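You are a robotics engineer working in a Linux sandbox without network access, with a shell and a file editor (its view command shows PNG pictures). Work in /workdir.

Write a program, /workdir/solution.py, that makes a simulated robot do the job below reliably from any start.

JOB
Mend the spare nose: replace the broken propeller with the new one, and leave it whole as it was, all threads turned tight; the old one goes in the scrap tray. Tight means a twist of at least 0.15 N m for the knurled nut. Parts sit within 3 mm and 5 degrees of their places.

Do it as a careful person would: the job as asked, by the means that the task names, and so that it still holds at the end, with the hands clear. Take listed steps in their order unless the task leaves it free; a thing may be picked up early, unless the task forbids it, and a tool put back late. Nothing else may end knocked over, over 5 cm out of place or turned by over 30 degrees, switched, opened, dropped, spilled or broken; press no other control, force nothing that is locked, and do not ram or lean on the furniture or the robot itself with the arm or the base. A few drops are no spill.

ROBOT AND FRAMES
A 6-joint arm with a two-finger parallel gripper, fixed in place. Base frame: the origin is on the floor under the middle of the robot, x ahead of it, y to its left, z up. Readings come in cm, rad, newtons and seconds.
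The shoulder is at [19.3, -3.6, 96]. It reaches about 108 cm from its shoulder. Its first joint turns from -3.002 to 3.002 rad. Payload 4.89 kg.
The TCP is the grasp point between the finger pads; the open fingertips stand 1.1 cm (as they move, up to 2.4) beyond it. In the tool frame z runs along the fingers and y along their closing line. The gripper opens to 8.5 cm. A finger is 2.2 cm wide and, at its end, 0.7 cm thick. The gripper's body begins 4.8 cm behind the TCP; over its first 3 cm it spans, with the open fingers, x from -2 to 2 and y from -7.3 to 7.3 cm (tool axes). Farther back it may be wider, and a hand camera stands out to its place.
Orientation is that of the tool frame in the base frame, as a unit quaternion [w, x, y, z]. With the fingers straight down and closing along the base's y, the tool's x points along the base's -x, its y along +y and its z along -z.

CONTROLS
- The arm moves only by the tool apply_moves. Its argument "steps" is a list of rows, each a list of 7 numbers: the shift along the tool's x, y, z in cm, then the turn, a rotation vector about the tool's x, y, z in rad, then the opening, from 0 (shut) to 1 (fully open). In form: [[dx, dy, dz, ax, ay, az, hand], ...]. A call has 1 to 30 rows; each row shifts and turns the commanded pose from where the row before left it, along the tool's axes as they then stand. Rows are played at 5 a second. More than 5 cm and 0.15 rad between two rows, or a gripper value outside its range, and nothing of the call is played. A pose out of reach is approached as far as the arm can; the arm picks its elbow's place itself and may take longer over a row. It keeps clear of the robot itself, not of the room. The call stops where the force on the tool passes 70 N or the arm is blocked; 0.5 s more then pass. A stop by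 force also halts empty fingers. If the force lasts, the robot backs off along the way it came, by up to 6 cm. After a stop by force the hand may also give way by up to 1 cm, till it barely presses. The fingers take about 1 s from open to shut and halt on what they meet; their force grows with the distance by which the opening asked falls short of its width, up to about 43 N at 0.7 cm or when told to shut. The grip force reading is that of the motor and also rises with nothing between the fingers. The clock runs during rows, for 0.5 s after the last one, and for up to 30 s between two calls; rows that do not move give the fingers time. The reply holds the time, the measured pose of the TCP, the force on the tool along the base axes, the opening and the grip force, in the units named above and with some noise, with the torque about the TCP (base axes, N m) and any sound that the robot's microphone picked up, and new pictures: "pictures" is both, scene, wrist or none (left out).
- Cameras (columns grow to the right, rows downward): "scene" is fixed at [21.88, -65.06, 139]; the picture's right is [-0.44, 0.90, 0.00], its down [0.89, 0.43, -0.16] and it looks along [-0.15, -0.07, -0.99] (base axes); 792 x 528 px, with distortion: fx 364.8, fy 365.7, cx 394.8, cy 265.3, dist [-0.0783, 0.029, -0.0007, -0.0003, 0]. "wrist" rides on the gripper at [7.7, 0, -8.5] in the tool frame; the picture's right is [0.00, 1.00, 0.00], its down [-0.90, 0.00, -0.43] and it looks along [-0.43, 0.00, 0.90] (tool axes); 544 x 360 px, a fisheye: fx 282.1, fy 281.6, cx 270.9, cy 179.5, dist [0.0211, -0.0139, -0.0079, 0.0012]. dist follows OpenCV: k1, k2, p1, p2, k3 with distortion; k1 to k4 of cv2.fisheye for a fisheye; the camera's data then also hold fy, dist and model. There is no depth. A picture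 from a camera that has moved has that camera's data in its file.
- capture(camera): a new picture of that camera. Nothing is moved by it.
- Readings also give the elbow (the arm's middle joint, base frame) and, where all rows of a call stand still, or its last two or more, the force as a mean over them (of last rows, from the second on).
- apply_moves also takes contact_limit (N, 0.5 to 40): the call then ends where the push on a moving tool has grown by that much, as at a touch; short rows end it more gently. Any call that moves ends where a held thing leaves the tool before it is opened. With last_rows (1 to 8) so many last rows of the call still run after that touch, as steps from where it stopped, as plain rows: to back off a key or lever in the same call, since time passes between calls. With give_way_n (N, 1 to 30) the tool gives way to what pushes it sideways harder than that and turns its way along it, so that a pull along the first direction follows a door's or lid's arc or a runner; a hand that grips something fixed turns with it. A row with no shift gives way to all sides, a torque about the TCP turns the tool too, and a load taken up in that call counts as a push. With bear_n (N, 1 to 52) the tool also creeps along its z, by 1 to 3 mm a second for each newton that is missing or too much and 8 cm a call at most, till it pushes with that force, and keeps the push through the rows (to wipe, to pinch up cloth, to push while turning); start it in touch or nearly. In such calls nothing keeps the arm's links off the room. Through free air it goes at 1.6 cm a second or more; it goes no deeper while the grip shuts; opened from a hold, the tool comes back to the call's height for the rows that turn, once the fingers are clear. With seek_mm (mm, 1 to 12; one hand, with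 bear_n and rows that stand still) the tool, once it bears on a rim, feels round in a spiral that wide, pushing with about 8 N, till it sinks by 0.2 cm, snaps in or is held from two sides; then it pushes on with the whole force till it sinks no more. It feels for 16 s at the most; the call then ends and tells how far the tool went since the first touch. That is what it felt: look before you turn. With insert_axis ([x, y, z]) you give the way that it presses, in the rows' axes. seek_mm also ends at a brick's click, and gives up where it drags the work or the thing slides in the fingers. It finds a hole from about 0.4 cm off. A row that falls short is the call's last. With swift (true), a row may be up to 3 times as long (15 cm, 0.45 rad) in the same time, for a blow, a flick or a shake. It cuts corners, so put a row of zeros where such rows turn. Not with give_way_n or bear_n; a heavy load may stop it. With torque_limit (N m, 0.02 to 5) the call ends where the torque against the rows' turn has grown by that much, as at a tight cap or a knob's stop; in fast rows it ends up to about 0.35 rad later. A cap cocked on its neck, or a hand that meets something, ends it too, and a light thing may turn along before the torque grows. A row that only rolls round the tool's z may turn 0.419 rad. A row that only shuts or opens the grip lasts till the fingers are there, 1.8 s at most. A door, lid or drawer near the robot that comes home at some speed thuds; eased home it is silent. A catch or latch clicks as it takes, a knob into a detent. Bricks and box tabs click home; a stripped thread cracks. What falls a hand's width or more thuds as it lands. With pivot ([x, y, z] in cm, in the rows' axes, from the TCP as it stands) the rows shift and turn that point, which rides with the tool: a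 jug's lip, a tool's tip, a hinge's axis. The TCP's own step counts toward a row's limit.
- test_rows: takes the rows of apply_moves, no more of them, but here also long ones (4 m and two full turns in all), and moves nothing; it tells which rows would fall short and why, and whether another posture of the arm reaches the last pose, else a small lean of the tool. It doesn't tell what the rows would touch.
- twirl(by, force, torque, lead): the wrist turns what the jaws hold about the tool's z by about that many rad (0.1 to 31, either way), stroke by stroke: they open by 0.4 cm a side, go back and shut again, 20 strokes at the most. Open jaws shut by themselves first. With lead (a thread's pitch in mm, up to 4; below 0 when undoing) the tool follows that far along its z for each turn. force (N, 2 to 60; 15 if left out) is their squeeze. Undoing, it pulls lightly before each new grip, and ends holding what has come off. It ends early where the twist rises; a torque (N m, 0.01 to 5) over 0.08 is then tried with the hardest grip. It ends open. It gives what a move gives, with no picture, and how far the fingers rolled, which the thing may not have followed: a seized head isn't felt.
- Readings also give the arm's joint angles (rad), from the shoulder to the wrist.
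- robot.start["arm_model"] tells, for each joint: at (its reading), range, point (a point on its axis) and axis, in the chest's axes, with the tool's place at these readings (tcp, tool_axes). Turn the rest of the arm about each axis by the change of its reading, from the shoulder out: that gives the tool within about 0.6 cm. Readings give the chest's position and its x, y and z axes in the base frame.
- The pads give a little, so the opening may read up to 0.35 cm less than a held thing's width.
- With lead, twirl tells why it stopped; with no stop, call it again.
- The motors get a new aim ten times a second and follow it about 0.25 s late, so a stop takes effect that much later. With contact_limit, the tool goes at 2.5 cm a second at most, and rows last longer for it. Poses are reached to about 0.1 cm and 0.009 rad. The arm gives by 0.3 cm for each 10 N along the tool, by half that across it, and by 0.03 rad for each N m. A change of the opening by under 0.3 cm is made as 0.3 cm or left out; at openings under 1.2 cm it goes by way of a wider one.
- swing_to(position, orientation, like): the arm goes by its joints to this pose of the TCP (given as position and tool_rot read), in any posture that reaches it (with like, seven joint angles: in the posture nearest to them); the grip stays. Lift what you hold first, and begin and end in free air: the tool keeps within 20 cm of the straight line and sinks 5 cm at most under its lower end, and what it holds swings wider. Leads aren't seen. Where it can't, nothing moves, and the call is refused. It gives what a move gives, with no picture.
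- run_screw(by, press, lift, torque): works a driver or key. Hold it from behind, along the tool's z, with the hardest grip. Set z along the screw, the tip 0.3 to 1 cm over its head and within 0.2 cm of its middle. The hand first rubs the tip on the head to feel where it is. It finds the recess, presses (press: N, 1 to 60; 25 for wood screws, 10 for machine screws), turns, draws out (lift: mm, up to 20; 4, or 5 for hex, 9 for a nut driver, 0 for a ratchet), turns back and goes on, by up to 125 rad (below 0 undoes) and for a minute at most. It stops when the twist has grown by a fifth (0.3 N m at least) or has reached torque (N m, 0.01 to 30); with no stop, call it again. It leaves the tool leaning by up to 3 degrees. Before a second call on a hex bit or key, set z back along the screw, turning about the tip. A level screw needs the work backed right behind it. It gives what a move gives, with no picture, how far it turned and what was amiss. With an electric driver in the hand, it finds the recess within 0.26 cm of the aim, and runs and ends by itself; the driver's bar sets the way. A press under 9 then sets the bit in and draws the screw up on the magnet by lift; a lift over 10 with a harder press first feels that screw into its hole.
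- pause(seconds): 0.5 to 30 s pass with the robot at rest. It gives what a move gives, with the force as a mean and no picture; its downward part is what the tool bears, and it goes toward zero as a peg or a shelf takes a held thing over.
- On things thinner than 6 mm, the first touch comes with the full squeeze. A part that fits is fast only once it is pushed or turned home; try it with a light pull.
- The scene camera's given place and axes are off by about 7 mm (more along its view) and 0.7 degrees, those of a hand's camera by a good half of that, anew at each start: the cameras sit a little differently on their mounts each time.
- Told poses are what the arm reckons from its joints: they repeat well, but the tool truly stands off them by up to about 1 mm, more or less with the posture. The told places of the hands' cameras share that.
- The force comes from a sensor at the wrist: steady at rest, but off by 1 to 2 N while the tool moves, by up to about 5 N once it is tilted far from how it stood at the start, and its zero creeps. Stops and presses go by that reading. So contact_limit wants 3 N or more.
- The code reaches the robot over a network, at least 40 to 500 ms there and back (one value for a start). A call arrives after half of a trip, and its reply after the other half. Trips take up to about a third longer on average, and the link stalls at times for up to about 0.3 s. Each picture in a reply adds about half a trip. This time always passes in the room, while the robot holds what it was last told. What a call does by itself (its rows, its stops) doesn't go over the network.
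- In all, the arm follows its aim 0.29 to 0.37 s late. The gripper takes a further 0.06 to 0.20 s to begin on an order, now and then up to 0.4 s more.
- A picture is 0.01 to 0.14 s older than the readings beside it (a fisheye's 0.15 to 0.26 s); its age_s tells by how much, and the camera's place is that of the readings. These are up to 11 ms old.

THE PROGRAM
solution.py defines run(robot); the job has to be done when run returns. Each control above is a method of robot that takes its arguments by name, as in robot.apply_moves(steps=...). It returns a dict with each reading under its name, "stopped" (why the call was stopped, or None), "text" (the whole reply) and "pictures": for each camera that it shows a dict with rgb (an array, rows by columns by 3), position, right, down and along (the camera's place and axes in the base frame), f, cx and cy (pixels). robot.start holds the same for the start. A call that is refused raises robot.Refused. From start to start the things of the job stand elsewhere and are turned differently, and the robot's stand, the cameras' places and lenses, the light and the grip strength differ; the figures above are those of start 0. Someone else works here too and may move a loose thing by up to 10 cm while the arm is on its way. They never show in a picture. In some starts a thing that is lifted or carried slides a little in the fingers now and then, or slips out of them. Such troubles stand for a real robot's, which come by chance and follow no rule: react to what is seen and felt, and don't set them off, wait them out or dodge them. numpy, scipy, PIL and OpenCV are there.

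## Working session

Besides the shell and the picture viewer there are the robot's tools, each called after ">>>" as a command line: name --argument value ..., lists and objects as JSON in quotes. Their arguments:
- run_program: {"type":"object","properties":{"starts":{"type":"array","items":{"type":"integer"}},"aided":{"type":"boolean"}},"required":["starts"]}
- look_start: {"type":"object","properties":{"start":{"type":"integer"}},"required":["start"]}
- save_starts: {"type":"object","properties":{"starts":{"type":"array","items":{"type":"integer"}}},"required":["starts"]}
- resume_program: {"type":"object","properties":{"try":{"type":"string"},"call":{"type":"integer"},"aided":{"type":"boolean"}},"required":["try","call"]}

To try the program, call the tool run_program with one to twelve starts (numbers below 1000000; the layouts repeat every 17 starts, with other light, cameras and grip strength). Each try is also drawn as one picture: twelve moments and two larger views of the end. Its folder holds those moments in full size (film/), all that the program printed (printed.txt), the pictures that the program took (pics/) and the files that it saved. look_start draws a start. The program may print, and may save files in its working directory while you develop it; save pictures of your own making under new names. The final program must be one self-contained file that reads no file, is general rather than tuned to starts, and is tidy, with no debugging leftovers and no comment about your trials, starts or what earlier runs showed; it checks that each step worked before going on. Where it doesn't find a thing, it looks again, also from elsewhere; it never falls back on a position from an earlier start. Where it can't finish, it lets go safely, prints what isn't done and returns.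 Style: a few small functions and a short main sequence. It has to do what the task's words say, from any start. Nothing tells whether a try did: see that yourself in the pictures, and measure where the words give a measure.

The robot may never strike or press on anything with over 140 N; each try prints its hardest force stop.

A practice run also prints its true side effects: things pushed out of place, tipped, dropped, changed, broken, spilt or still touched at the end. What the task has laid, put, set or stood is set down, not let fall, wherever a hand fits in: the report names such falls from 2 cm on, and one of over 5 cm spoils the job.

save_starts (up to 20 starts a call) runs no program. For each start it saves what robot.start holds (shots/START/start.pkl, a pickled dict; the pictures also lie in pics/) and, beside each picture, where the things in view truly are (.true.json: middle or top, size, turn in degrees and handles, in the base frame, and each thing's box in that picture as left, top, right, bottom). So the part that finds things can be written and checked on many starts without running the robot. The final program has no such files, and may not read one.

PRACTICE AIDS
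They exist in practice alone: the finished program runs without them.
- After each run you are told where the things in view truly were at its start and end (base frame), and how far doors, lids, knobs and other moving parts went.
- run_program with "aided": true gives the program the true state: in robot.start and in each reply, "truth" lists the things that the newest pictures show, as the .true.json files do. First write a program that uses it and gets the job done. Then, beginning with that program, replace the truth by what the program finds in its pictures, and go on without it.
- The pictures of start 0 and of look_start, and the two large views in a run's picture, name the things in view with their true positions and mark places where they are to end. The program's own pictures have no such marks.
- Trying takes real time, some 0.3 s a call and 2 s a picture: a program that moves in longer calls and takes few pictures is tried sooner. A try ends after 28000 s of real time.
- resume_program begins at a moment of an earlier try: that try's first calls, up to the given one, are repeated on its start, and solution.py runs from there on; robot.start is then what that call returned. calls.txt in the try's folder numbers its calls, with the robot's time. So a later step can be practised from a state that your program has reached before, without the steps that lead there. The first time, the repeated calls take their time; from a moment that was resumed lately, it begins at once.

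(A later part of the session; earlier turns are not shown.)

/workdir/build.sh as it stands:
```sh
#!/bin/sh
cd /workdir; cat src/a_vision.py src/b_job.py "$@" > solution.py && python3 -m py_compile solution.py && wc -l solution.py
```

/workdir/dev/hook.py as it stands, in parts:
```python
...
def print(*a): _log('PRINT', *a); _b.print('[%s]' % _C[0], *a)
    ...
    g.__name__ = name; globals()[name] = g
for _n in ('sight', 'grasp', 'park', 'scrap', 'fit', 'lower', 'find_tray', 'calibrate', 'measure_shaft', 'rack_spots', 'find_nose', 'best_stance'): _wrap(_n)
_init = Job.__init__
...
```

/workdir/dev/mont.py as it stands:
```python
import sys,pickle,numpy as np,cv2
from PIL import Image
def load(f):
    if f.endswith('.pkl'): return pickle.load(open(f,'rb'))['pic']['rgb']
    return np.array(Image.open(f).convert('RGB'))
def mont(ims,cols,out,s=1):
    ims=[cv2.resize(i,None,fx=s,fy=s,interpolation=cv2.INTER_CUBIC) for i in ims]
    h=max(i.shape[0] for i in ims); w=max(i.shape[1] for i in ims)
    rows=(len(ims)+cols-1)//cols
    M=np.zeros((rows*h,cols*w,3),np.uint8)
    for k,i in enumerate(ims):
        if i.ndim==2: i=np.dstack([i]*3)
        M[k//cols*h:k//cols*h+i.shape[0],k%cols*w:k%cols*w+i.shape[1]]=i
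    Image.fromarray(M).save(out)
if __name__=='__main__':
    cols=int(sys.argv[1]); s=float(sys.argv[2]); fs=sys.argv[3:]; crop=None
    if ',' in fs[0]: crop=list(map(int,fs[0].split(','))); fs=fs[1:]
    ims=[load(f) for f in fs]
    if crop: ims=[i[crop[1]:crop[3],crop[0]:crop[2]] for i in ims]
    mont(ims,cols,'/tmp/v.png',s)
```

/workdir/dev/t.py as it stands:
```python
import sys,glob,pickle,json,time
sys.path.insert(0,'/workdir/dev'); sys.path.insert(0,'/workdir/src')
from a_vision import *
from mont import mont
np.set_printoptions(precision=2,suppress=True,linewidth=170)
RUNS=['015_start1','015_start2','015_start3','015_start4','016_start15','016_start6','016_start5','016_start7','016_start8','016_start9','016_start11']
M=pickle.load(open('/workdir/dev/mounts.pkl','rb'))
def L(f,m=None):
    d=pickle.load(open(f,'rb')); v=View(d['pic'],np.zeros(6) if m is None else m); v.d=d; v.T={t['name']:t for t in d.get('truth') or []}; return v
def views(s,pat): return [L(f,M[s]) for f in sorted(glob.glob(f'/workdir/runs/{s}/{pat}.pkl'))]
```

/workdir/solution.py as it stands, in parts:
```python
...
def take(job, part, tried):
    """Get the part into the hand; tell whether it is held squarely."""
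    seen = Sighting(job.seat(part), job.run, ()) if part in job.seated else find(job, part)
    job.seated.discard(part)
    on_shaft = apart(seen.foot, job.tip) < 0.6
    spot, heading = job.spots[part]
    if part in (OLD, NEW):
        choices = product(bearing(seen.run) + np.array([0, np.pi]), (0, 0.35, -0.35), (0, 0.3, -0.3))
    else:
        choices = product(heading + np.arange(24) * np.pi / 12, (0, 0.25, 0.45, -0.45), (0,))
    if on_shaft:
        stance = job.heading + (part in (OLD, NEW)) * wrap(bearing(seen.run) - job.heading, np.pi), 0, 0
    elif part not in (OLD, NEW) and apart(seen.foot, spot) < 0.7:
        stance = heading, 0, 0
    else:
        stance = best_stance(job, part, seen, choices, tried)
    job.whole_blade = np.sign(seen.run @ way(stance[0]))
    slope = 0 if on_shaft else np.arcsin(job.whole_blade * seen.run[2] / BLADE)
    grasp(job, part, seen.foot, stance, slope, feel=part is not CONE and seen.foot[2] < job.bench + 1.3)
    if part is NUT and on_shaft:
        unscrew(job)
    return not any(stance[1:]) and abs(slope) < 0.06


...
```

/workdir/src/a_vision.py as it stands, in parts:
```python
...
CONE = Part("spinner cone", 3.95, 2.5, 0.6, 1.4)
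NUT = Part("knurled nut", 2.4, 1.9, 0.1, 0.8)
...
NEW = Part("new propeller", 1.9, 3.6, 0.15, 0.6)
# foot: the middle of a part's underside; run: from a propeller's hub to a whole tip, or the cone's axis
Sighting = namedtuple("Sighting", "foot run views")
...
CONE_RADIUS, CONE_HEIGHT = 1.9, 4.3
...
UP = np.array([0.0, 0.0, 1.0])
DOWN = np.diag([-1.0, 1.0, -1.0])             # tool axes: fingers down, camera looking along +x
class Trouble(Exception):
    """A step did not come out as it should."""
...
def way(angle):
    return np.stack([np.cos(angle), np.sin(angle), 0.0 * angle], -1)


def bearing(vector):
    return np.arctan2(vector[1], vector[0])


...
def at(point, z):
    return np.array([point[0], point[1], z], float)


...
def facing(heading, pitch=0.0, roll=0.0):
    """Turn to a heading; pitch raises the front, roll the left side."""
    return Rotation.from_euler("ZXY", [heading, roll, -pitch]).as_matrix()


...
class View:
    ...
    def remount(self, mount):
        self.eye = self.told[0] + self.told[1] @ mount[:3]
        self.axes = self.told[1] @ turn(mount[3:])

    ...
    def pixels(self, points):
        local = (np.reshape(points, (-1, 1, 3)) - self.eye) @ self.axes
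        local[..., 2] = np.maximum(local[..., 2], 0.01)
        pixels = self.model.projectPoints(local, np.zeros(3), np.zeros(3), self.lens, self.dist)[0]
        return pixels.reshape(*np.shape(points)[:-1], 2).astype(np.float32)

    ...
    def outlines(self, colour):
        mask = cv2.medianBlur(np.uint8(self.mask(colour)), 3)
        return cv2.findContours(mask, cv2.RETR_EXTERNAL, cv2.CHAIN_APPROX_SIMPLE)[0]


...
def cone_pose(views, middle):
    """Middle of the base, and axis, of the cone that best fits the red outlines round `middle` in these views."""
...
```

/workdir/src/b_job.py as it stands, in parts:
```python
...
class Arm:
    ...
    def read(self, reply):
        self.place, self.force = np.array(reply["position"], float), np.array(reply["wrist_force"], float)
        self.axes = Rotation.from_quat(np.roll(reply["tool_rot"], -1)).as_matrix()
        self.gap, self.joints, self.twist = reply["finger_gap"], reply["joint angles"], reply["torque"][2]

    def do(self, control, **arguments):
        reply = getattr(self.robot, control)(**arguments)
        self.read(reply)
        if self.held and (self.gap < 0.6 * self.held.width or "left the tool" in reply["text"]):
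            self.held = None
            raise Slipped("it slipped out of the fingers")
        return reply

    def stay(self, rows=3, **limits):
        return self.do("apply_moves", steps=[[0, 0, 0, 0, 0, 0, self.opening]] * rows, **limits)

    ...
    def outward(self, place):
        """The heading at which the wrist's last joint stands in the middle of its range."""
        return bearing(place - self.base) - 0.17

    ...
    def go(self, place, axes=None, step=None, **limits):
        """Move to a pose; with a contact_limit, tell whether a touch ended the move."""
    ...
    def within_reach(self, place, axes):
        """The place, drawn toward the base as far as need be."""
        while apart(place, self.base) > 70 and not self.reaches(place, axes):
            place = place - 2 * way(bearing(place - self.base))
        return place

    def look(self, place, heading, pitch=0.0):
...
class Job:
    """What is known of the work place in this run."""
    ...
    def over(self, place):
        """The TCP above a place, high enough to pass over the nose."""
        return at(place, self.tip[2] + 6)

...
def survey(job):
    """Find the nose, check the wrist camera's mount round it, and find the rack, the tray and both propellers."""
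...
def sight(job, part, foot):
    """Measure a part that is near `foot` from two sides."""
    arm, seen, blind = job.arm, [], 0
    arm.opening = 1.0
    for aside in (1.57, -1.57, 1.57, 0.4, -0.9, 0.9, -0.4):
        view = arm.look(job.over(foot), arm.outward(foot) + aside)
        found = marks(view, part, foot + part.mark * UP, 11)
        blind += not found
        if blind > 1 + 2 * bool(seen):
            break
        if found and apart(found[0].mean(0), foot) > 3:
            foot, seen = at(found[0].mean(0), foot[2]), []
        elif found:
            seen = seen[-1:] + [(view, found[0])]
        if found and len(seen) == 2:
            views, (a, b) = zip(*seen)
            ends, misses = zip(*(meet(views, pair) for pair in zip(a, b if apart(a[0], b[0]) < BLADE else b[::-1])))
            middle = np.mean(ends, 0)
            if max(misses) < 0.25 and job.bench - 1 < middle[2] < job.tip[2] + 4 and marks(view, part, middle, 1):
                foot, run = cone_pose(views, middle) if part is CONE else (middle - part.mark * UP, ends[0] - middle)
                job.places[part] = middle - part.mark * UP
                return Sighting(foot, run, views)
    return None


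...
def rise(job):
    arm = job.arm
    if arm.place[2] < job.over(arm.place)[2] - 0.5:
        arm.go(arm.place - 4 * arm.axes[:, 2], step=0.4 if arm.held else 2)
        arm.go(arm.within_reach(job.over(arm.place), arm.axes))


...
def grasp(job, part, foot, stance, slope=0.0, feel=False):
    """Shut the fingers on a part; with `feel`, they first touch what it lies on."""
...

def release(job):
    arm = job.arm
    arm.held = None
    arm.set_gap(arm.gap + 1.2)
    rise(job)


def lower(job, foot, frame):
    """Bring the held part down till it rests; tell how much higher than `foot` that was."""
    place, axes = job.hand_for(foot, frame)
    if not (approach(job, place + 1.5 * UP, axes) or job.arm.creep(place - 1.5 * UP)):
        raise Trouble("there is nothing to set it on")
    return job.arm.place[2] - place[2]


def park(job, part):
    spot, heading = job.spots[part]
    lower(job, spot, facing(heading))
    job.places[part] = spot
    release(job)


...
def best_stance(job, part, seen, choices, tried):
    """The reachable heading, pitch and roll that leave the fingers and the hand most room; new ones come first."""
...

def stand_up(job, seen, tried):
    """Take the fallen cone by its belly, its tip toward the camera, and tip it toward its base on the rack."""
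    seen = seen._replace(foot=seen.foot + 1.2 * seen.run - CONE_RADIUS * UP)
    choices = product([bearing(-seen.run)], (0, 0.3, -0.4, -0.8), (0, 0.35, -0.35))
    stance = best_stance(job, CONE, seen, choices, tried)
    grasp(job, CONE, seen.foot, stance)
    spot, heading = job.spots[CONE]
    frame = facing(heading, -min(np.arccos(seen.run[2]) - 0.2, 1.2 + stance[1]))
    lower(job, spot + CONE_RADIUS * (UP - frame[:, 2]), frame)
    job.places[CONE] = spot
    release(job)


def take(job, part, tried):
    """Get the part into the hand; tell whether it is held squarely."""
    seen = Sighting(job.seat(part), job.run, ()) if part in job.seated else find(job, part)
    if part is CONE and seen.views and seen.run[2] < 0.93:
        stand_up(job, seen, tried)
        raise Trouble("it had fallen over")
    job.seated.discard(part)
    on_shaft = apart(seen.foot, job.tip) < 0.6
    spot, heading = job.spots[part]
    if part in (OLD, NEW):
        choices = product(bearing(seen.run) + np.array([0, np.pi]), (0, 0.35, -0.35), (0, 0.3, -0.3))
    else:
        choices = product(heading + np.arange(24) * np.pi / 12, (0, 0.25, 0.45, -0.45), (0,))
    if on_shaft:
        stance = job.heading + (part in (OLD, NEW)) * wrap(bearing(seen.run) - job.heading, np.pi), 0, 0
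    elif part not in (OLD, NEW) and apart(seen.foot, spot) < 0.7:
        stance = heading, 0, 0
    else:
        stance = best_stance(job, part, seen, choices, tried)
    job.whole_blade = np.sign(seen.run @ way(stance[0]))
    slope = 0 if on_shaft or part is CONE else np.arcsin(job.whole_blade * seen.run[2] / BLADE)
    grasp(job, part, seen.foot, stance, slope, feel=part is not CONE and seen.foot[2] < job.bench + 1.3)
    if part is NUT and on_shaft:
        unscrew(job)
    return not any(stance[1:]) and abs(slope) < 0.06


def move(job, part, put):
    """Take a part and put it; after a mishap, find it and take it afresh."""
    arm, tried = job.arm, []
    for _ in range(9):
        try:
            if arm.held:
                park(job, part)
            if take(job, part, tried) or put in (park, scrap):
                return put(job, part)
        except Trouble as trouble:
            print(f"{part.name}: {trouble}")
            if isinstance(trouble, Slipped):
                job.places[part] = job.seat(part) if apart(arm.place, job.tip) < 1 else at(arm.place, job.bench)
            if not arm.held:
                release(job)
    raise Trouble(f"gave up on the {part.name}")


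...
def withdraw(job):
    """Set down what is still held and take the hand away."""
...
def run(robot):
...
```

```bash
cd /workdir && python3 - <<'EOF'
a=open('src/a_vision.py').read(); b=open('src/b_job.py').read()
def rep(s,old,new):
    assert s.count(old)==1,(s.count(old),old); return s.replace(old,new)
a=rep(a,", or the cone's axis","")
b=rep(b,'''                foot, run = cone_pose(views, middle) if part is CONE else (middle - part.mark * UP, ends[0] - middle)
                job.places[part] = middle - part.mark * UP
                return Sighting(foot, run, views)
''','''                job.places[part] = middle - part.mark * UP
                return Sighting(job.places[part], ends[0] - middle, views)
''')
i=b.index("def stand_up("); j=b.index("def take(")
b=b[:i]+'''def stand_up(job, seen, tried):
    """If the cone lies on its side, take it with its tip toward the camera and tip it onto its base on the rack."""
    base, axis = cone_pose(seen.views, seen.foot + CONE.mark * UP)
    if axis[2] > 0.87:
        return
    belly = base + 1.2 * axis - CONE_RADIUS * UP
    choices = product([bearing(-axis)], (0, 0.3, -0.4, -0.8), (0, 0.35, -0.35))
    stance = best_stance(job, CONE, seen._replace(foot=belly), choices, tried)
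    grasp(job, CONE, belly, stance)
    spot, heading = job.spots[CONE]
    frame = facing(heading, -min(np.arccos(axis[2]) - 0.2, 1.2 + stance[1]))
    lower(job, spot + CONE_RADIUS * (UP - frame[:, 2]), frame)
    job.places[CONE] = spot
    raise Trouble("it had fallen over")


'''+b[j:]
b=rep(b,'''    if part is CONE and seen.views and seen.run[2] < 0.93:
        stand_up(job, seen, tried)
        raise Trouble("it had fallen over")
''','''    if part is CONE and seen.views and stand_up(job, seen, tried):
        return False
''')
b=rep(b,'''    if axis[2] > 0.87:
        return
''','''    if axis[2] > 0.87:
        return False
''')
b=rep(b,'''    raise Trouble("it had fallen over")
''','''    release(job)
    return True
''')
b=rep(b,"    slope = 0 if on_shaft or part is CONE else np.arcsin(","    slope = 0 if on_shaft else np.arcsin(")
b=rep(b,"            if take(job, part, tried) or put in (park, scrap):\n","            if take(job, part, tried) or (arm.held and put in (park, scrap)):\n")
open('src/a_vision.py','w').write(a); open('src/b_job.py','w').write(b)
h=open('dev/hook.py').read()
h=h.replace("'best_stance'): _wrap","'best_stance', 'cone_pose'): _wrap")
open('dev/hook.py','w').write(h)
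open('dev/drops.py','w').write('''
def _truth(job, part):
    t = [v for n, v in _T.items() if part.name in n]
    if not t: return None
    t = t[0]; u = way(job.heading + np.pi / 2); u = u * np.sign(u @ (job.tip - job.spots[NUT][0])); v = np.cross(UP, u); d = np.array(t['centre']) - job.tip
    return 'u %.1f v %.1f z %s tilt %s yaw %s' % (d @ u, d @ v, t['foot_top_z'], t.get('tilt'), t.get('yaw'))
def _drop(job, part, a, b, rng):
    arm = job.arm
    while not take(job, part, []):
        if arm.held: park(job, part)
    rise(job)
    if rng.random() < 0.5: a, b = b, a
    axes = facing(job.heading) @ DOWN if part is not NEW else arm.axes
    arm.go(arm.within_reach(job.over(a), axes), axes)
    rows = arm.rows(arm.within_reach(job.over(b), axes), axes, 2, 0.14); k = int(rng.integers(1, len(rows)))
    rows = rows[:k + 2]
    for r in rows[k - 1:]: r[6] = (part.width + 1.2) / 8.5
    arm.held = None; arm.opening = rows[-1][6]
    arm.do('apply_moves', steps=rows); arm.stay()
    job.places[part] = at(arm.place, job.bench)
    _T.clear(); arm.look(at(arm.place, 104), arm.outward(arm.place))
    print('DROPPED', part.name, _truth(job, part))
def _recover(job, part, put):
    n = _C[0]
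    move(job, part, put); _T.clear(); job.arm.look(job.over(job.places[part]), job.arm.outward(job.places[part]))
    print('   recovered in', _C[0] - n, _truth(job, part))
def _run(robot):
    rng = np.random.default_rng(int(robot.start['pictures']['scene']['rgb'].sum()))
    job = Job(robot); survey(job)
    try: PLAN(job, rng)
    except Trouble as t: print('FAILED', t)
    withdraw(job)
''')
open('dev/plan_cone.py','w').write('''
def PLAN(job, rng):
    for k in range(5):
        _drop(job, CONE, job.tip, job.spots[CONE][0], rng); _recover(job, CONE, park)
''')
EOF
./build.sh dev/hook.py dev/drops.py dev/plan_cone.py
```

```text
962 solution.py
```

>>> run_program --starts '[114,115,116,117]' --aided true

```text
start 114: the program ran to its end; ended at 1084 s after 964 calls; force stops 0; side effects: prop spinner on the floor; picture: runs/021_start114/film.png
truly, at the start (base frame, cm): new propeller middle [59.9, -31.0, 76.5], turned 0.0 degrees; spinner cone middle [64.9, -46.0, 86.8], turned -90.0 degrees; broken propeller middle [64.9, -47.3, 83.9], turned -90.0 degrees; scrap tray top [58.2, -65.8, 74.4], turned -83.0 degrees; red tape gun middle [60.3, -17.6, 76.9], turned 2.0 degrees; brown carton back bottom flap middle [49.5, 4.3, 75.0], turned to 0.0 degrees (shut 90.0, open 0.0); brown carton back wall middle [57.4, 4.3, 75.0], turned to 178.0 degrees (shut 90.0, open 0.0); brown carton back top flap middle [65.3, 4.3, 75.0], turned to 0.0 degrees (shut 90.0, open 0.0)
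truly, at the end (base frame, cm): new propeller middle [59.9, -31.0, 76.5], turned 0.0 degrees; knurled nut middle [64.9, -46.0, 85.6], turned -90.0 degrees; spinner cone middle [-33.7, -55.4, 1.7], turned -54.0 degrees; broken propeller middle [64.9, -47.3, 83.9], turned -90.0 degrees; scrap tray top [58.2, -65.8, 74.4], turned -83.0 degrees; red tape gun middle [60.3, -17.6, 76.9], turned 2.0 degrees; scrap tray middle [58.2, -65.8, 75.3], turned -83.0 degrees; propeller leaflet middle [89.5, -51.7, 87.3], turned -82.0 degrees
truly, parts that move: brown carton back bottom flap turns from 90 (shut) to 0 (open) degrees: 0 at the start, 0 to 0 on the way, 0 at the end; brown carton back wall turns from 90 (shut) to 0 (open) degrees: 178 at the start, 178 to 178 on the way, 178 at the end; brown carton back top flap turns from 90 (shut) to 0 (open) degrees: 0 at the start, 0 to 0 on the way, 0 at the end; brown carton right wall turns from 90 (shut) to 0 (open) degrees: 2 at the start, 2 to 2 on the way, 2 at the end; brown carton right top flap turns from 90 (shut) to 0 (open) degrees: -0 at the start, -0 to -0 on the way, -0 at the end; brown carton right bottom flap turns from 90 (shut) to 0 (open) degrees: -0 at the start, -0 to -0 on the way, -0 at the end
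[47] DROPPED spinner cone u -14.1 v -4.7 z [74.8, 79.3] tilt 0 yaw -90.0
[61] spinner cone: something is in the way of the fingers
[83] spinner cone: the arm did not get there
[111]    recovered in 64 u -14.6 v -6.4 z [74.8, 79.3] tilt 0 yaw 105.0
[130] DROPPED spinner cone u -98.6 v -10.1 z [-1.4, 4.8] tilt 119 yaw -54.0
[216] spinner cone: it is nowhere to be seen
[309] spinner cone: it is nowhere to be seen
[401] spinner cone: it is nowhere to be seen
[495] spinner cone: it is nowhere to be seen
[587] spinner cone: it is nowhere to be seen
[679] spinner cone: it is nowhere to be seen
[771] spinner cone: it is nowhere to be seen
[864] spinner cone: it is nowhere to be seen
[960] spinner cone: it is nowhere to be seen
[961] FAILED gave up on the spinner cone

start 115: the program ran to its end; ended at 429 s after 216 calls; force stops 0; side effects: none; picture: runs/021_start115/film.png
truly, at the start (base frame, cm): new propeller middle [24.0, -60.7, 76.5], turned -45.0 degrees; spinner cone middle [16.9, -74.9, 86.8], turned -135.0 degrees; broken propeller middle [15.9, -75.8, 83.9], turned -135.0 degrees; scrap tray top [-2.5, -84.4, 74.4], turned -139.0 degrees; brown carton back bottom flap middle [41.5, -28.5, 75.0], turned to 0.0 degrees (shut 90.0, open 0.0); brown carton right bottom flap middle [39.9, -30.7, 74.4], turned to -0.0 degrees (shut 90.0, open 0.0); brown carton back wall middle [47.1, -34.1, 75.0], turned to 178.0 degrees (shut 90.0, open 0.0); brown carton right wall middle [45.2, -36.0, 74.4], turned to 2.0 degrees (shut 90.0, open 0.0); red tape gun middle [33.7, -51.5, 76.9], turned -43.0 degrees; brown carton right top flap middle [50.5, -41.3, 74.4], turned to -0.0 degrees (shut 90.0, open 0.0); brown carton back top flap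 middle [52.7, -39.6, 75.0], turned to 0.0 degrees (shut 90.0, open 0.0); brown carton front bottom flap middle [51.1, -18.9, 74.2], turned to 0.0 degrees (shut 90.0, open 0.0); brown carton left bottom flap middle [53.3, -17.2, 74.8], turned to 0.0 degrees (shut 90.0, open 0.0); brown carton left wall middle [58.6, -22.6, 74.8], turned to 2.0 degrees (shut 90.0, open 0.0); brown carton front top flap middle [62.3, -30.1, 74.2], turned to 0.0 degrees (shut 90.0, open 0.0); brown carton left top flap middle [63.9, -27.9, 74.8], turned to 0.0 degrees (shut 90.0, open 0.0)
truly, at the end (base frame, cm): new propeller middle [24.0, -60.7, 76.5], turned -45.0 degrees; thick washer middle [16.9, -74.9, 84.7], turned -135.0 degrees; knurled nut middle [16.9, -74.9, 85.6], turned -135.0 degrees; spinner cone middle [2.7, -68.3, 76.5], turned -42.0 degrees; broken propeller middle [15.9, -75.8, 83.9], turned -135.0 degrees; scrap tray top [-2.5, -84.4, 74.4], turned -139.0 degrees; red tape gun middle [33.7, -51.5, 76.9], turned -43.0 degrees; scrap tray middle [-2.5, -84.4, 75.3], turned -139.0 degrees
truly, parts that move: brown carton back bottom flap turns from 90 (shut) to 0 (open) degrees: 0 at the start, 0 to 0 on the way, 0 at the end; brown carton right bottom flap turns from 90 (shut) to 0 (open) degrees: -0 at the start, -0 to -0 on the way, -0 at the end; brown carton back wall turns from 90 (shut) to 0 (open) degrees: 178 at the start, 178 to 178 on the way, 178 at the end; brown carton right wall turns from 90 (shut) to 0 (open) degrees: 2 at the start, 2 to 2 on the way, 2 at the end; brown carton right top flap turns from 90 (shut) to 0 (open) degrees: -0 at the start, -0 to -0 on the way, -0 at the end; brown carton back top flap turns from 90 (shut) to 0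 (open) degrees: 0 at the start, 0 to 0 on the way, 0 at the end; brown carton front bottom flap turns from 90 (shut) to 0 (open) degrees: 0 at the start, 0 to 0 on the way, 0 at the end; brown carton left bottom flap turns from 90 (shut) to 0 (open) degrees: 0 at the start, 0 to 0 on the way, 0 at the end
[47] DROPPED spinner cone u -9.9 v 0.6 z [72.2, 79.2] tilt 119 yaw 116.0
[69] spinner cone: the arm did not get there
[94] spinner cone: the arm did not get there
[119] spinner cone: the arm did not get there
[134] spinner cone: the arm did not get there
[156] spinner cone: the arm did not get there
[187] spinner cone: the arm did not get there
[206] spinner cone: the arm did not get there
[209] spinner cone: the arm did not get there
[212] spinner cone: the arm did not get there
[213] FAILED gave up on the spinner cone

start 116: the program ran to its end; ended at 440 s after 246 calls; force stops 0; side effects: none; picture: runs/021_start116/film.png
truly, at the start (base frame, cm): new propeller middle [27.5, -64.3, 76.5], turned -45.0 degrees; spinner cone middle [20.4, -78.4, 86.8], turned -135.0 degrees; broken propeller middle [19.5, -79.4, 83.9], turned -135.0 degrees; scrap tray top [13.5, -91.9, 74.4], turned -131.0 degrees; brown carton back wall middle [50.7, -37.6, 75.0], turned to 178.0 degrees (shut 90.0, open 0.0); brown carton back bottom flap middle [45.1, -32.0, 75.0], turned to 0.0 degrees (shut 90.0, open 0.0); brown carton back top flap middle [56.3, -43.2, 75.0], turned to 0.0 degrees (shut 90.0, open 0.0); brown carton front bottom flap middle [54.6, -22.4, 74.2], turned to 0.0 degrees (shut 90.0, open 0.0); red tape gun middle [37.2, -55.0, 76.9], turned -43.0 degrees; brown carton left wall middle [62.2, -26.1, 74.8], turned to 2.0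 degrees (shut 90.0, open 0.0); brown carton left bottom flap middle [56.8, -20.8, 74.8], turned to 0.0 degrees (shut 90.0, open 0.0); brown carton front top flap middle [65.8, -33.6, 74.2], turned to 0.0 degrees (shut 90.0, open 0.0); brown carton left top flap middle [67.5, -31.4, 74.8], turned to 0.0 degrees (shut 90.0, open 0.0)
truly, at the end (base frame, cm): new propeller middle [27.5, -64.3, 76.5], turned -45.0 degrees; knurled nut middle [20.4, -78.4, 85.6], turned -135.0 degrees; spinner cone middle [6.5, -72.0, 76.5], turned -49.0 degrees; broken propeller middle [19.5, -79.4, 83.9], turned -135.0 degrees; scrap tray top [13.5, -91.9, 74.4], turned -131.0 degrees; red tape gun middle [37.2, -55.0, 76.9], turned -43.0 degrees; scrap tray middle [13.5, -91.9, 75.3], turned -131.0 degrees
truly, parts that move: brown carton back wall turns from 90 (shut) to 0 (open) degrees: 178 at the start, 178 to 178 on the way, 178 at the end; brown carton back bottom flap turns from 90 (shut) to 0 (open) degrees: 0 at the start, 0 to 0 on the way, 0 at the end; brown carton back top flap turns from 90 (shut) to 0 (open) degrees: 0 at the start, 0 to 0 on the way, 0 at the end; brown carton front bottom flap turns from 90 (shut) to 0 (open) degrees: 0 at the start, 0 to 0 on the way, 0 at the end; brown carton left wall turns from 90 (shut) to 0 (open) degrees: 2 at the start, 2 to 2 on the way, 2 at the end; brown carton left bottom flap turns from 90 (shut) to 0 (open) degrees: 0 at the start, 0 to 0 on the way, 0 at the end; brown carton front top flap turns from 90 (shut) to 0 (open) degrees: 0 at the start, 0 to 0 on the way, 0 at the end; brown carton left top flap turns from 90 (shut) to 0 (open) degrees: 0 at the start, 0 to 0 on the way, 0 at the end
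[51] DROPPED spinner cone u -8.3 v 1.0 z [72.1, 79.2] tilt 119 yaw 150.0
[78] spinner cone: the arm did not get there
[112] spinner cone: the arm did not get there
[146] spinner cone: the arm did not get there
[193] spinner cone: the arm did not get there
[198] spinner cone: the arm did not get there
[203] spinner cone: the arm did not get there
[208] spinner cone: the arm did not get there
[233] spinner cone: the arm did not get there
[233] FAILED gave up on the spinner cone

start 117: the program ran to its end; ended at 229 s after 156 calls; force stops 0; side effects: prop spinner on the floor; picture: runs/021_start117/film.png
truly, at the start (base frame, cm): new propeller middle [27.5, -71.4, 76.5], turned -45.0 degrees; spinner cone middle [20.4, -85.5, 86.8], turned -135.0 degrees; broken propeller middle [19.5, -86.4, 83.9], turned -135.0 degrees; scrap tray top [6.9, -97.5, 74.4], turned -130.0 degrees; red tape gun middle [37.2, -62.1, 76.9], turned -43.0 degrees; brown carton right bottom flap middle [43.4, -41.3, 74.4], turned to -0.0 degrees (shut 90.0, open 0.0); brown carton back bottom flap middle [45.1, -39.1, 75.0], turned to 0.0 degrees (shut 90.0, open 0.0); brown carton right wall middle [48.7, -46.6, 74.4], turned to 2.0 degrees (shut 90.0, open 0.0); brown carton back wall middle [50.7, -44.7, 75.0], turned to 178.0 degrees (shut 90.0, open 0.0)
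truly, at the end (base frame, cm): new propeller middle [27.5, -71.4, 76.5], turned -45.0 degrees; thick washer middle [20.4, -85.5, 84.7], turned -135.0 degrees; knurled nut middle [20.4, -85.5, 85.6], turned -135.0 degrees; spinner cone middle [12.5, -45.3, 1.7], turned 40.0 degrees; broken propeller middle [19.5, -86.4, 83.9], turned -135.0 degrees; scrap tray top [6.9, -97.5, 74.4], turned -130.0 degrees; scrap tray middle [6.9, -97.5, 75.3], turned -130.0 degrees; red tape gun middle [37.2, -62.1, 76.9], turned -43.0 degrees
truly, parts that move: brown carton right bottom flap turns from 90 (shut) to 0 (open) degrees: -0 at the start, -0 to -0 on the way, -0 at the end; brown carton back bottom flap turns from 90 (shut) to 0 (open) degrees: 0 at the start, 0 to 0 on the way, 0 at the end; brown carton right wall turns from 90 (shut) to 0 (open) degrees: 2 at the start, 2 to 2 on the way, 2 at the end; brown carton back wall turns from 90 (shut) to 0 (open) degrees: 178 at the start, 178 to 178 on the way, 178 at the end; brown carton right top flap turns from 90 (shut) to 0 (open) degrees: -0 at the start, -0 to -0 on the way, -0 at the end; brown carton back top flap turns from 90 (shut) to 0 (open) degrees: 0 at the start, 0 to 0 on the way, 0 at the end
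[56] DROPPED spinner cone u -10.3 v -1.6 z [72.2, 79.2] tilt 119 yaw 134.0
[88] spinner cone: the arm did not get there
[137] spinner cone: the arm did not get there
[139] spinner cone: the arm did not get there
[141] spinner cone: the arm did not get there
[143] spinner cone: the arm did not get there
[145] spinner cone: the arm did not get there
[147] spinner cone: the arm did not get there
[149] spinner cone: the arm did not get there
[151] spinner cone: the arm did not get there
[151] FAILED gave up on the spinner cone
```

```bash
cd /workdir && sed -n '/DROPPED/,$p' runs/021_start115/log.txt | cut -c1-250 | head -75
```

```text
PRINT DROPPED spinner cone u -9.9 v 0.6 z [72.2, 79.2] tilt 119 yaw 116.0
SIGHT spinner cone [ 11.75 -73.29  73.83] 
  #49 apply 85.6 [11.77, -73.39, 92.8] [0.2, -0.4, 0.3] 0.01 8.51 q7 -1.6 
  pic 15
  #51 apply 91.5 [10.97, -67.26, 92.79] [-0.5, -1.2, -0.2] 0.0 8.51 q7 1.5 
  pic 16
  #53 apply 97.4 [10.93, -67.18, 92.75] [0.5, -0.3, 0.0] 0.0 8.51 q7 -1.6 
  pic 17
 -> sight [ 10.92 -67.28  73.81] [0. 0. 0.]
    truth [10.3, -67.4, 75.7] [72.2, 79.2] 116.0 119
CONE_POSE [ 10.92 -67.28  75.21] 
 -> cone_pose (array([ 11.87, -67.1 ,  76.58]), array([-0.72, -0.11, -0.68]))
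BEST_STANCE spinner cone 
 -> best_stance (np.float64(0.15344412120325204), 0.3, 0)
GRASP spinner cone [ 11.   -67.23  73.86] [0.15 0.3  0.  ] 
  #56 apply 100.0 [10.93, -67.18, 92.75] [0.2, -0.4, -0.1] 0.01 5.43 q7 -1.6 
  #57 apply 101.8 [8.7, -67.66, 92.79] [-0.2, 0.4, -0.3] -0.02 5.43 q7 -2.0 
  #58 apply 106.4 [8.76, -67.6, 84.14] [-0.3, 0.2, 0.2] 0.0 5.43 q7 -2.0 {'contact_limit': 5}
  #59 apply 110.0 [10.51, -67.33, 78.49] [0.6, -0.7, -0.2] 0.03 5.43 q7 -2.0 {'contact_limit': 5}
  #60 apply 113.3 [10.87, -67.28, 77.02] [0.2, 0.0, 0.4] -0.01 5.43 q7 -2.0 {'contact_limit': 4}
  #61 apply 114.5 [10.85, -67.28, 77.22] [-0.4, 0.5, -0.4] -0.03 5.43 q7 -2.0 
  #62 apply 116.5 [10.84, -67.28, 77.26] [-0.3, 0.3, -0.5] -0.01 3.96 q7 -2.0 
LOWER [  3.53 -67.69  76.39] 
  #63 apply 119.5 [9.61, -67.47, 81.06] [0.1, 0.5, -0.9] -0.04 3.96 q7 -2.0 
  #64 apply 121.7 [9.63, -67.47, 92.75] [0.0, 0.2, -0.2] -0.02 3.96 q7 -2.0 
  test would fall short: row 5, 6 (row 5: joint 3 at its end (1 is at the shoulder); short by 2.3 cm and 0.489 rad; n
  test would fall short: row 5, 6 (row 5: joint 3 at its end (1 is at the shoulder); short by 1.7 cm and 0.384 rad; n
  test would fall short: row 5, 6 (row 5: joint 3 at its end (1 is at the shoulder); short by 1.1 cm and 0.244 rad; n
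  #68 apply 128.0 [0.5, -67.8, 92.82] [-0.2, 1.5, 1.3] -0.06 3.96 q7 -0.0  out of reach, approached as far as the arm can: row 24 (row 24: joint 3 at its end (1 is at the shoulder); short by 0.4 cm and 0.087 rad)
  #69 apply 129.0 [0.48, -67.71, 92.7] [-0.6, 1.1, 1.2] -0.1 3.96 q7 0.0  out of reach, approached as far as the arm can: row 1 (row 1: joint 3 at its end (1 is at the shoulder); short by 0.3 cm and 0.07 rad)
PRINT spinner cone: the arm did not get there
PARK spinner cone 
LOWER [  2.19 -69.03  74.63] 
  #70 apply 132.6 [3.41, -67.66, 92.92] [0.5, -0.8, 0.0] -0.05 3.96 q7 0.6 
  #71 apply 136.8 [3.55, -67.78, 84.83] [0.8, -0.9, 0.4] -0.05 3.96 q7 0.6 {'contact_limit': 5}
  #72 apply 140.3 [2.38, -68.96, 79.25] [0.4, -0.9, 0.4] -0.04 3.96 q7 0.6 {'contact_limit': 5}
  #73 apply 143.2 [2.36, -68.99, 78.05] [0.2, -1.5, 1.2] -0.04 3.96 q7 0.6 {'contact_limit': 4}
 -> lower 0.35562226817872045
  #74 apply 145.0 [2.36, -68.99, 78.05] [0.1, -1.4, 0.7] -0.04 5.13 q7 0.6 
  #75 apply 146.7 [3.17, -68.12, 81.86] [0.5, -1.7, -0.1] -0.08 5.13 q7 0.6 
  #76 apply 148.3 [3.17, -68.13, 92.89] [0.8, -1.1, -0.5] -0.07 5.13 q7 0.6 
SIGHT spinner cone [  2.19 -69.03  74.63] 
  #77 apply 152.9 [2.19, -69.07, 92.76] [0.1, -0.5, 0.3] -0.01 8.51 q7 -1.6 
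  pic 18
  #79 apply 158.8 [2.19, -69.06, 92.76] [0.1, -0.2, -0.1] -0.01 8.51 q7 1.5 
  pic 19
 -> sight [  2.36 -69.16  75.35] [0. 0. 0.]
    truth [2.9, -68.6, 76.5] [73.0, 80.0] -27.0 119
CONE_POSE [  2.36 -69.16  76.75] 
 -> cone_pose (array([  1.65, -69.87,  77.6 ]), array([ 0.52,  0.53, -0.66]))
BEST_STANCE spinner cone 
 -> best_stance (np.float64(-2.3465350341705635), 0, 0)
GRASP spinner cone [  2.27 -69.23  74.9 ] [-2.35  0.    0.  ] 
  #82 apply 161.4 [2.19, -69.06, 92.77] [-0.4, -0.4, 0.0] -0.01 5.43 q7 1.5 
  #83 apply 164.1 [2.23, -69.18, 92.81] [-0.3, -0.7, -0.2] -0.01 5.43 q7 0.5 
  #84 apply 168.3 [2.21, -69.21, 85.33] [-0.3, -0.2, 0.4] 0.0 5.43 q7 0.5 {'contact_limit': 5}
  #85 apply 171.9 [2.3, -69.35, 79.2] [0.4, -0.6, 0.5] 0.01 5.43 q7 0.5 {'contact_limit': 5}
  #86 apply 174.9 [2.27, -69.22, 77.85] [-0.5, -0.6, 0.2] 0.0 5.43 q7 0.5 {'contact_limit': 4}
  #87 apply 176.9 [2.28, -69.22, 77.86] [-0.5, -0.3, 0.4] 0.0 3.96 q7 0.5 
LOWER [  3.44 -67.78  75.84] 
  #88 apply 180.1 [2.28, -69.23, 81.79] [0.0, -0.9, -0.5] -0.01 3.96 q7 0.5 
  #89 apply 182.3 [2.34, -69.18, 92.8] [0.1, 0.1, -0.9] -0.02 3.96 q7 0.5 
  test would fall short: row 2 (row 2: joint 3 at its end (1 is at the shoulder); short by 2.1 cm and 0.349 rad; no c
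  test would fall short: row 2 (row 2: joint 3 at its end (1 is at the shoulder); short by 1.3 cm and 0.297 rad; no c
  test would fall short: row 2 (row 2: joint 3 at its end (1 is at the shoulder); short by 0.8 cm and 0.209 rad; no c
  #93 apply 185.6 [-1.31, -67.66, 92.78] [0.2, 1.8, 0.7] -0.13 3.96 q7 0.2  out of reach, approached as far as the arm can: row 9 (row 9: joint 3 at its end (1 is at the shoulder); short by 0.4 cm and 0.105 rad)
  #94 apply 186.6 [-1.27, -67.52, 92.81] [0.3, 1.4, 0.7] -0.09 3.96 q7 0.2  out of reach, approached as far as the arm can: row 1 (row 1: joint 3 at its end (1 is at the shoulder); short by 0.4 cm and 0.087 rad)
PRINT spinner cone: the arm did not get there
PARK spinner cone 
LOWER [  2.19 -69.03  74.63] 
  #95 apply 189.2 [2.15, -68.99, 92.77] [-0.5, -0.9, -0.3] -0.01 3.96 q7 0.5 
  #96 apply 193.4 [2.21, -69.02, 84.96] [-0.1, -0.8, 0.1] 0.0 3.96 q7 0.5 {'contact_limit': 5}
  #97 apply 196.9 [2.22, -69.05, 79.03] [-0.1, -0.9, -0.3] 0.0 3.96 q7 0.5 {'contact_limit': 5}
  #98 apply 199.7 [2.22, -69.01, 77.87] [-0.9, -0.9, 0.7] 0.01 3.96 q7 0.5 {'contact_limit': 4}
 -> lower 0.40295380945053694
```

```bash
cd /workdir && sed -n '/DROPPED/,$p' runs/021_start114/log.txt | cut -c1-250 | head -48;  sed -n '/DROPPED/,$p' runs/021_start117/log.txt | cut -c1-250 | grep -v "^  pic" | head -34
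```

```text
PRINT DROPPED spinner cone u -14.1 v -4.7 z [74.8, 79.3] tilt 0 yaw -90.0
SIGHT spinner cone [ 55.38 -50.28  73.77] 
  #49 apply 82.4 [55.32, -50.29, 92.72] [-0.1, 0.2, 0.1] 0.01 8.52 q7 -1.6 
  pic 15
  #51 apply 88.2 [50.9, -49.93, 92.69] [0.7, 0.2, -0.1] 0.0 8.52 q7 1.5 
  pic 16
  #53 apply 94.1 [50.92, -49.92, 92.67] [0.0, -0.2, 0.3] 0.0 8.52 q7 -1.6 
  pic 17
 -> sight [ 50.9  -50.13  74.53] [0. 0. 0.]
    truth [50.9, -50.4, 77.1] [74.8, 79.3] -90.0 0
CONE_POSE [ 50.9  -50.13  75.93] 
 -> cone_pose (array([ 50.94, -50.14,  76.4 ]), array([-0.05, -0.02, -1.  ]))
BEST_STANCE spinner cone 
 -> best_stance (np.float64(0.47637485815550795), 0, 0)
GRASP spinner cone [ 50.88 -50.17  73.3 ] [0.48 0.   0.  ] 
  #56 apply 96.6 [50.92, -49.92, 92.67] [0.1, -0.1, 0.4] 0.0 5.44 q7 -1.6 
  #57 apply 97.8 [50.9, -50.13, 92.78] [0.3, 0.0, -0.1] 0.0 5.44 q7 -1.5 
  #58 apply 102.5 [50.89, -50.23, 83.68] [0.2, -0.1, 0.0] 0.01 5.44 q7 -1.5 {'contact_limit': 5}
  #59 apply 106.2 [50.9, -50.24, 77.71] [0.3, 0.1, 0.0] 0.0 5.44 q7 -1.5 {'contact_limit': 5}
  #60 apply 108.9 [50.89, -50.15, 76.8] [0.2, 0.1, 0.6] 0.0 5.44 q7 -1.5 {'contact_limit': 4}
  #61 apply 110.1 [50.87, -50.14, 77.01] [0.3, -0.2, 0.0] 0.0 5.44 q7 -1.5 
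PRINT spinner cone: something is in the way of the fingers
  #62 apply 111.9 [50.87, -50.15, 77.01] [0.2, 0.0, -0.1] 0.0 6.64 q7 -1.5 
  #63 apply 113.3 [50.89, -50.15, 81.08] [0.3, -0.3, 0.1] -0.01 6.64 q7 -1.5 
  #64 apply 114.8 [50.87, -50.13, 92.73] [0.0, 0.0, -0.4] -0.02 6.64 q7 -1.5 
SIGHT spinner cone [ 50.9  -50.13  74.53] 
  #65 apply 116.0 [50.89, -50.13, 92.74] [0.0, 0.0, -0.2] -0.01 8.52 q7 -1.6 
  pic 18
  #67 apply 121.9 [50.88, -50.14, 92.73] [0.6, -0.3, 0.0] 0.0 8.52 q7 1.5 
  pic 19
 -> sight [ 50.92 -50.14  74.6 ] [0. 0. 0.]
    truth [50.9, -50.4, 77.1] [74.8, 79.3] -90.0 0
CONE_POSE [ 50.92 -50.14  76.  ] 
 -> cone_pose (array([ 50.91, -50.15,  76.48]), array([-0.  , -0.02, -1.  ]))
BEST_STANCE spinner cone 
 -> best_stance (np.float64(1.366707566921789), 0, 0)
GRASP spinner cone [ 50.91 -50.17  73.38] [1.37 0.   0.  ] 
  #70 apply 124.4 [50.88, -50.14, 92.74] [0.4, 0.2, 0.2] 0.0 5.44 q7 1.5 
  #71 apply 131.2 [50.9, -50.13, 92.74] [0.2, 0.0, -0.1] 0.01 5.44 q7 -2.4 
  #72 apply 136.0 [50.91, -50.16, 83.63] [0.5, 0.0, 0.5] 0.0 5.44 q7 -2.4 {'contact_limit': 5}
  #73 apply 139.4 [50.9, -50.11, 77.75] [0.3, -0.2, 0.3] 0.0 5.44 q7 -2.4 {'contact_limit': 5}
  #74 apply 141.9 [50.93, -50.19, 76.75] [0.2, -0.1, 0.7] 0.0 5.44 q7 -2.4 {'contact_limit': 4}
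  #75 apply 143.1 [50.9, -50.19, 77.0] [0.1, -0.2, 0.2] 0.0 5.44 q7 -2.4 
  #76 apply 145.1 [50.9, -50.22, 77.03] [0.3, -0.1, 0.1] -0.01 3.92 q7 -2.4 
LOWER [ 50.48 -50.19  75.78] 
  #77 apply 148.3 [50.9, -50.2, 80.96] [-0.1, -0.2, 0.0] -0.02 3.92 q7 -2.4 
  #78 apply 150.5 [50.95, -50.19, 92.73] [0.1, 0.1, -0.4] -0.02 3.92 q7 -2.4 
  test would fall short: row 5, 6 (row 5: joint 3 at its end (1 is at the shoulder); short by 1.6 cm and 0.576 rad; n
PRINT DROPPED spinner cone u -10.3 v -1.6 z [72.2, 79.2] tilt 119 yaw 134.0
SIGHT spinner cone [ 18.69 -85.04  73.84] 
  #58 apply 88.6 [18.66, -84.99, 92.84] [0.5, -0.1, -0.2] 0.0 8.53 q7 -1.6 
  #61 apply 94.7 [12.52, -79.0, 92.81] [0.6, -0.3, 0.1] 0.01 8.53 q7 1.6 
  #64 apply 100.8 [12.53, -79.03, 92.81] [0.3, -0.1, -0.1] -0.01 8.53 q7 -1.6 
 -> sight [ 12.55 -79.11  74.05] [0. 0. 0.]
    truth [12.0, -79.4, 75.7] [72.2, 79.2] 134.0 119
CONE_POSE [ 12.55 -79.11  75.45] 
 -> cone_pose (array([ 13.56, -78.57,  76.71]), array([-0.7, -0.4, -0.6]))
BEST_STANCE spinner cone 
 -> best_stance (np.float64(0.5157356740598098), 0.3, 0)
GRASP spinner cone [ 12.72 -79.04  74.09] [0.52 0.3  0.  ] 
  #67 apply 103.5 [12.52, -79.04, 92.81] [0.2, 0.4, 0.0] -0.01 5.43 q7 -1.6 
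  #69 apply 106.1 [10.72, -80.12, 92.84] [0.3, -0.2, 0.1] 0.01 5.43 q7 -2.3 
  #71 apply 111.0 [10.68, -80.18, 84.33] [0.0, -0.2, 0.7] 0.01 5.43 q7 -2.3 {'contact_limit': 5}
  #72 apply 114.4 [12.17, -79.28, 78.59] [0.4, -0.4, 0.6] 0.04 5.43 q7 -2.3 {'contact_limit': 5}
  #73 apply 117.7 [12.76, -79.08, 77.17] [0.1, 0.1, 0.3] 0.0 5.43 q7 -2.3 {'contact_limit': 4}
  #74 apply 119.8 [12.71, -79.09, 77.31] [0.3, 0.0, 2.9] 0.01 3.95 q7 -2.3 
LOWER [  7.11 -78.37  76.4 ] 
  #75 apply 123.0 [11.69, -79.74, 81.05] [0.5, 0.0, -0.4] -0.03 3.95 q7 -2.3 
  #77 apply 125.5 [11.68, -79.68, 92.81] [0.4, -0.5, 0.1] 0.01 3.95 q7 -2.3 
  test would fall short: row 4, 5, 6, 7 (row 4: joint 3 at its end (1 is at the shoulder); short by 1.3 cm and 0.332 
  test would fall short: row 4, 5, 6, 7 (row 4: joint 3 at its end (1 is at the shoulder); short by 1.0 cm and 0.279 
  test would fall short: row 4, 5, 6, 7 (row 4: joint 3 at its end (1 is at the shoulder); short by 0.7 cm and 0.227 
  test would fall short: row 4, 5, 6, 7 (row 4: joint 3 at its end (1 is at the shoulder); short by 0.5 cm and 0.14 r
  test would fall short: row 4, 5, 6, 7 (row 4: joint 3 at its end (1 is at the shoulder); short by 0.2 cm and 0.07 r
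  test would fall short: row 5, 6, 7 (row 5: joint 3 at its end (1 is at the shoulder); short by 1.5 cm and 0.454 rad
  test would fall short: row 5, 6, 7 (row 5: joint 3 at its end (1 is at the shoulder); short by 1.2 cm and 0.349 rad
  test would fall short: row 5, 6, 7 (row 5: joint 3 at its end (1 is at the shoulder); short by 0.9 cm and 0.262 rad
  #86 apply 132.2 [4.91, -72.19, 92.74] [0.1, -0.9, -0.7] 0.01 3.95 q7 -0.2  out of reach, approached as far as the arm can: row 22 (row 22: joint 3 at its end (1 is at the shoulder); short by 0.2 cm and 0.052 rad)
  #87 apply 133.2 [4.79, -72.12, 92.73] [0.7, -0.9, -0.9] 0.07 3.95 q7 -0.2  out of reach, approached as far as the arm can: row 1 (row 1: joint 3 at its end (1 is at the shoulder); short by 0.4 cm and 0.087 rad)
  #88 apply 134.3 [4.73, -71.81, 92.71] [0.4, -0.9, -1.2] 0.05 3.95 q7 -0.2  out of reach, approached as far as the arm can: row 1 (row 1: joint 3 at its end (1 is at the shoulder); short by 0.2 cm and 0.07 rad)
PRINT spinner cone: the arm did not get there
PARK spinner cone 
```

```bash
cd /workdir && cat > /tmp/t3.py <<'EOF'
exec(open('/workdir/dev/t.py').read())
ims=[]
for d,ks in (('021_start114',(16,17)),('021_start115',(16,17,18,19)),('021_start117',(16,17))):
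    for k in ks:
        v=L(f'/workdir/runs/{d}/{k:03d}.pkl'); v.remount(v.d['mount'])
        c=v.pixels(np.array(v.T['spinner cone']['centre'])).astype(int)
        im=cv2.resize(v.rgb,None,fx=3,fy=3,interpolation=cv2.INTER_CUBIC)
        cv2.drawContours(im,[o*3+1 for o in v.outlines('red')],-1,(0,255,0),1)
        ims.append(im[3*c[1]-150:3*c[1]+150,3*c[0]-150:3*c[0]+150])
mont(ims,4,'/tmp/v.png')
EOF
python3 /tmp/t3.py
```

```text
(no output)
```

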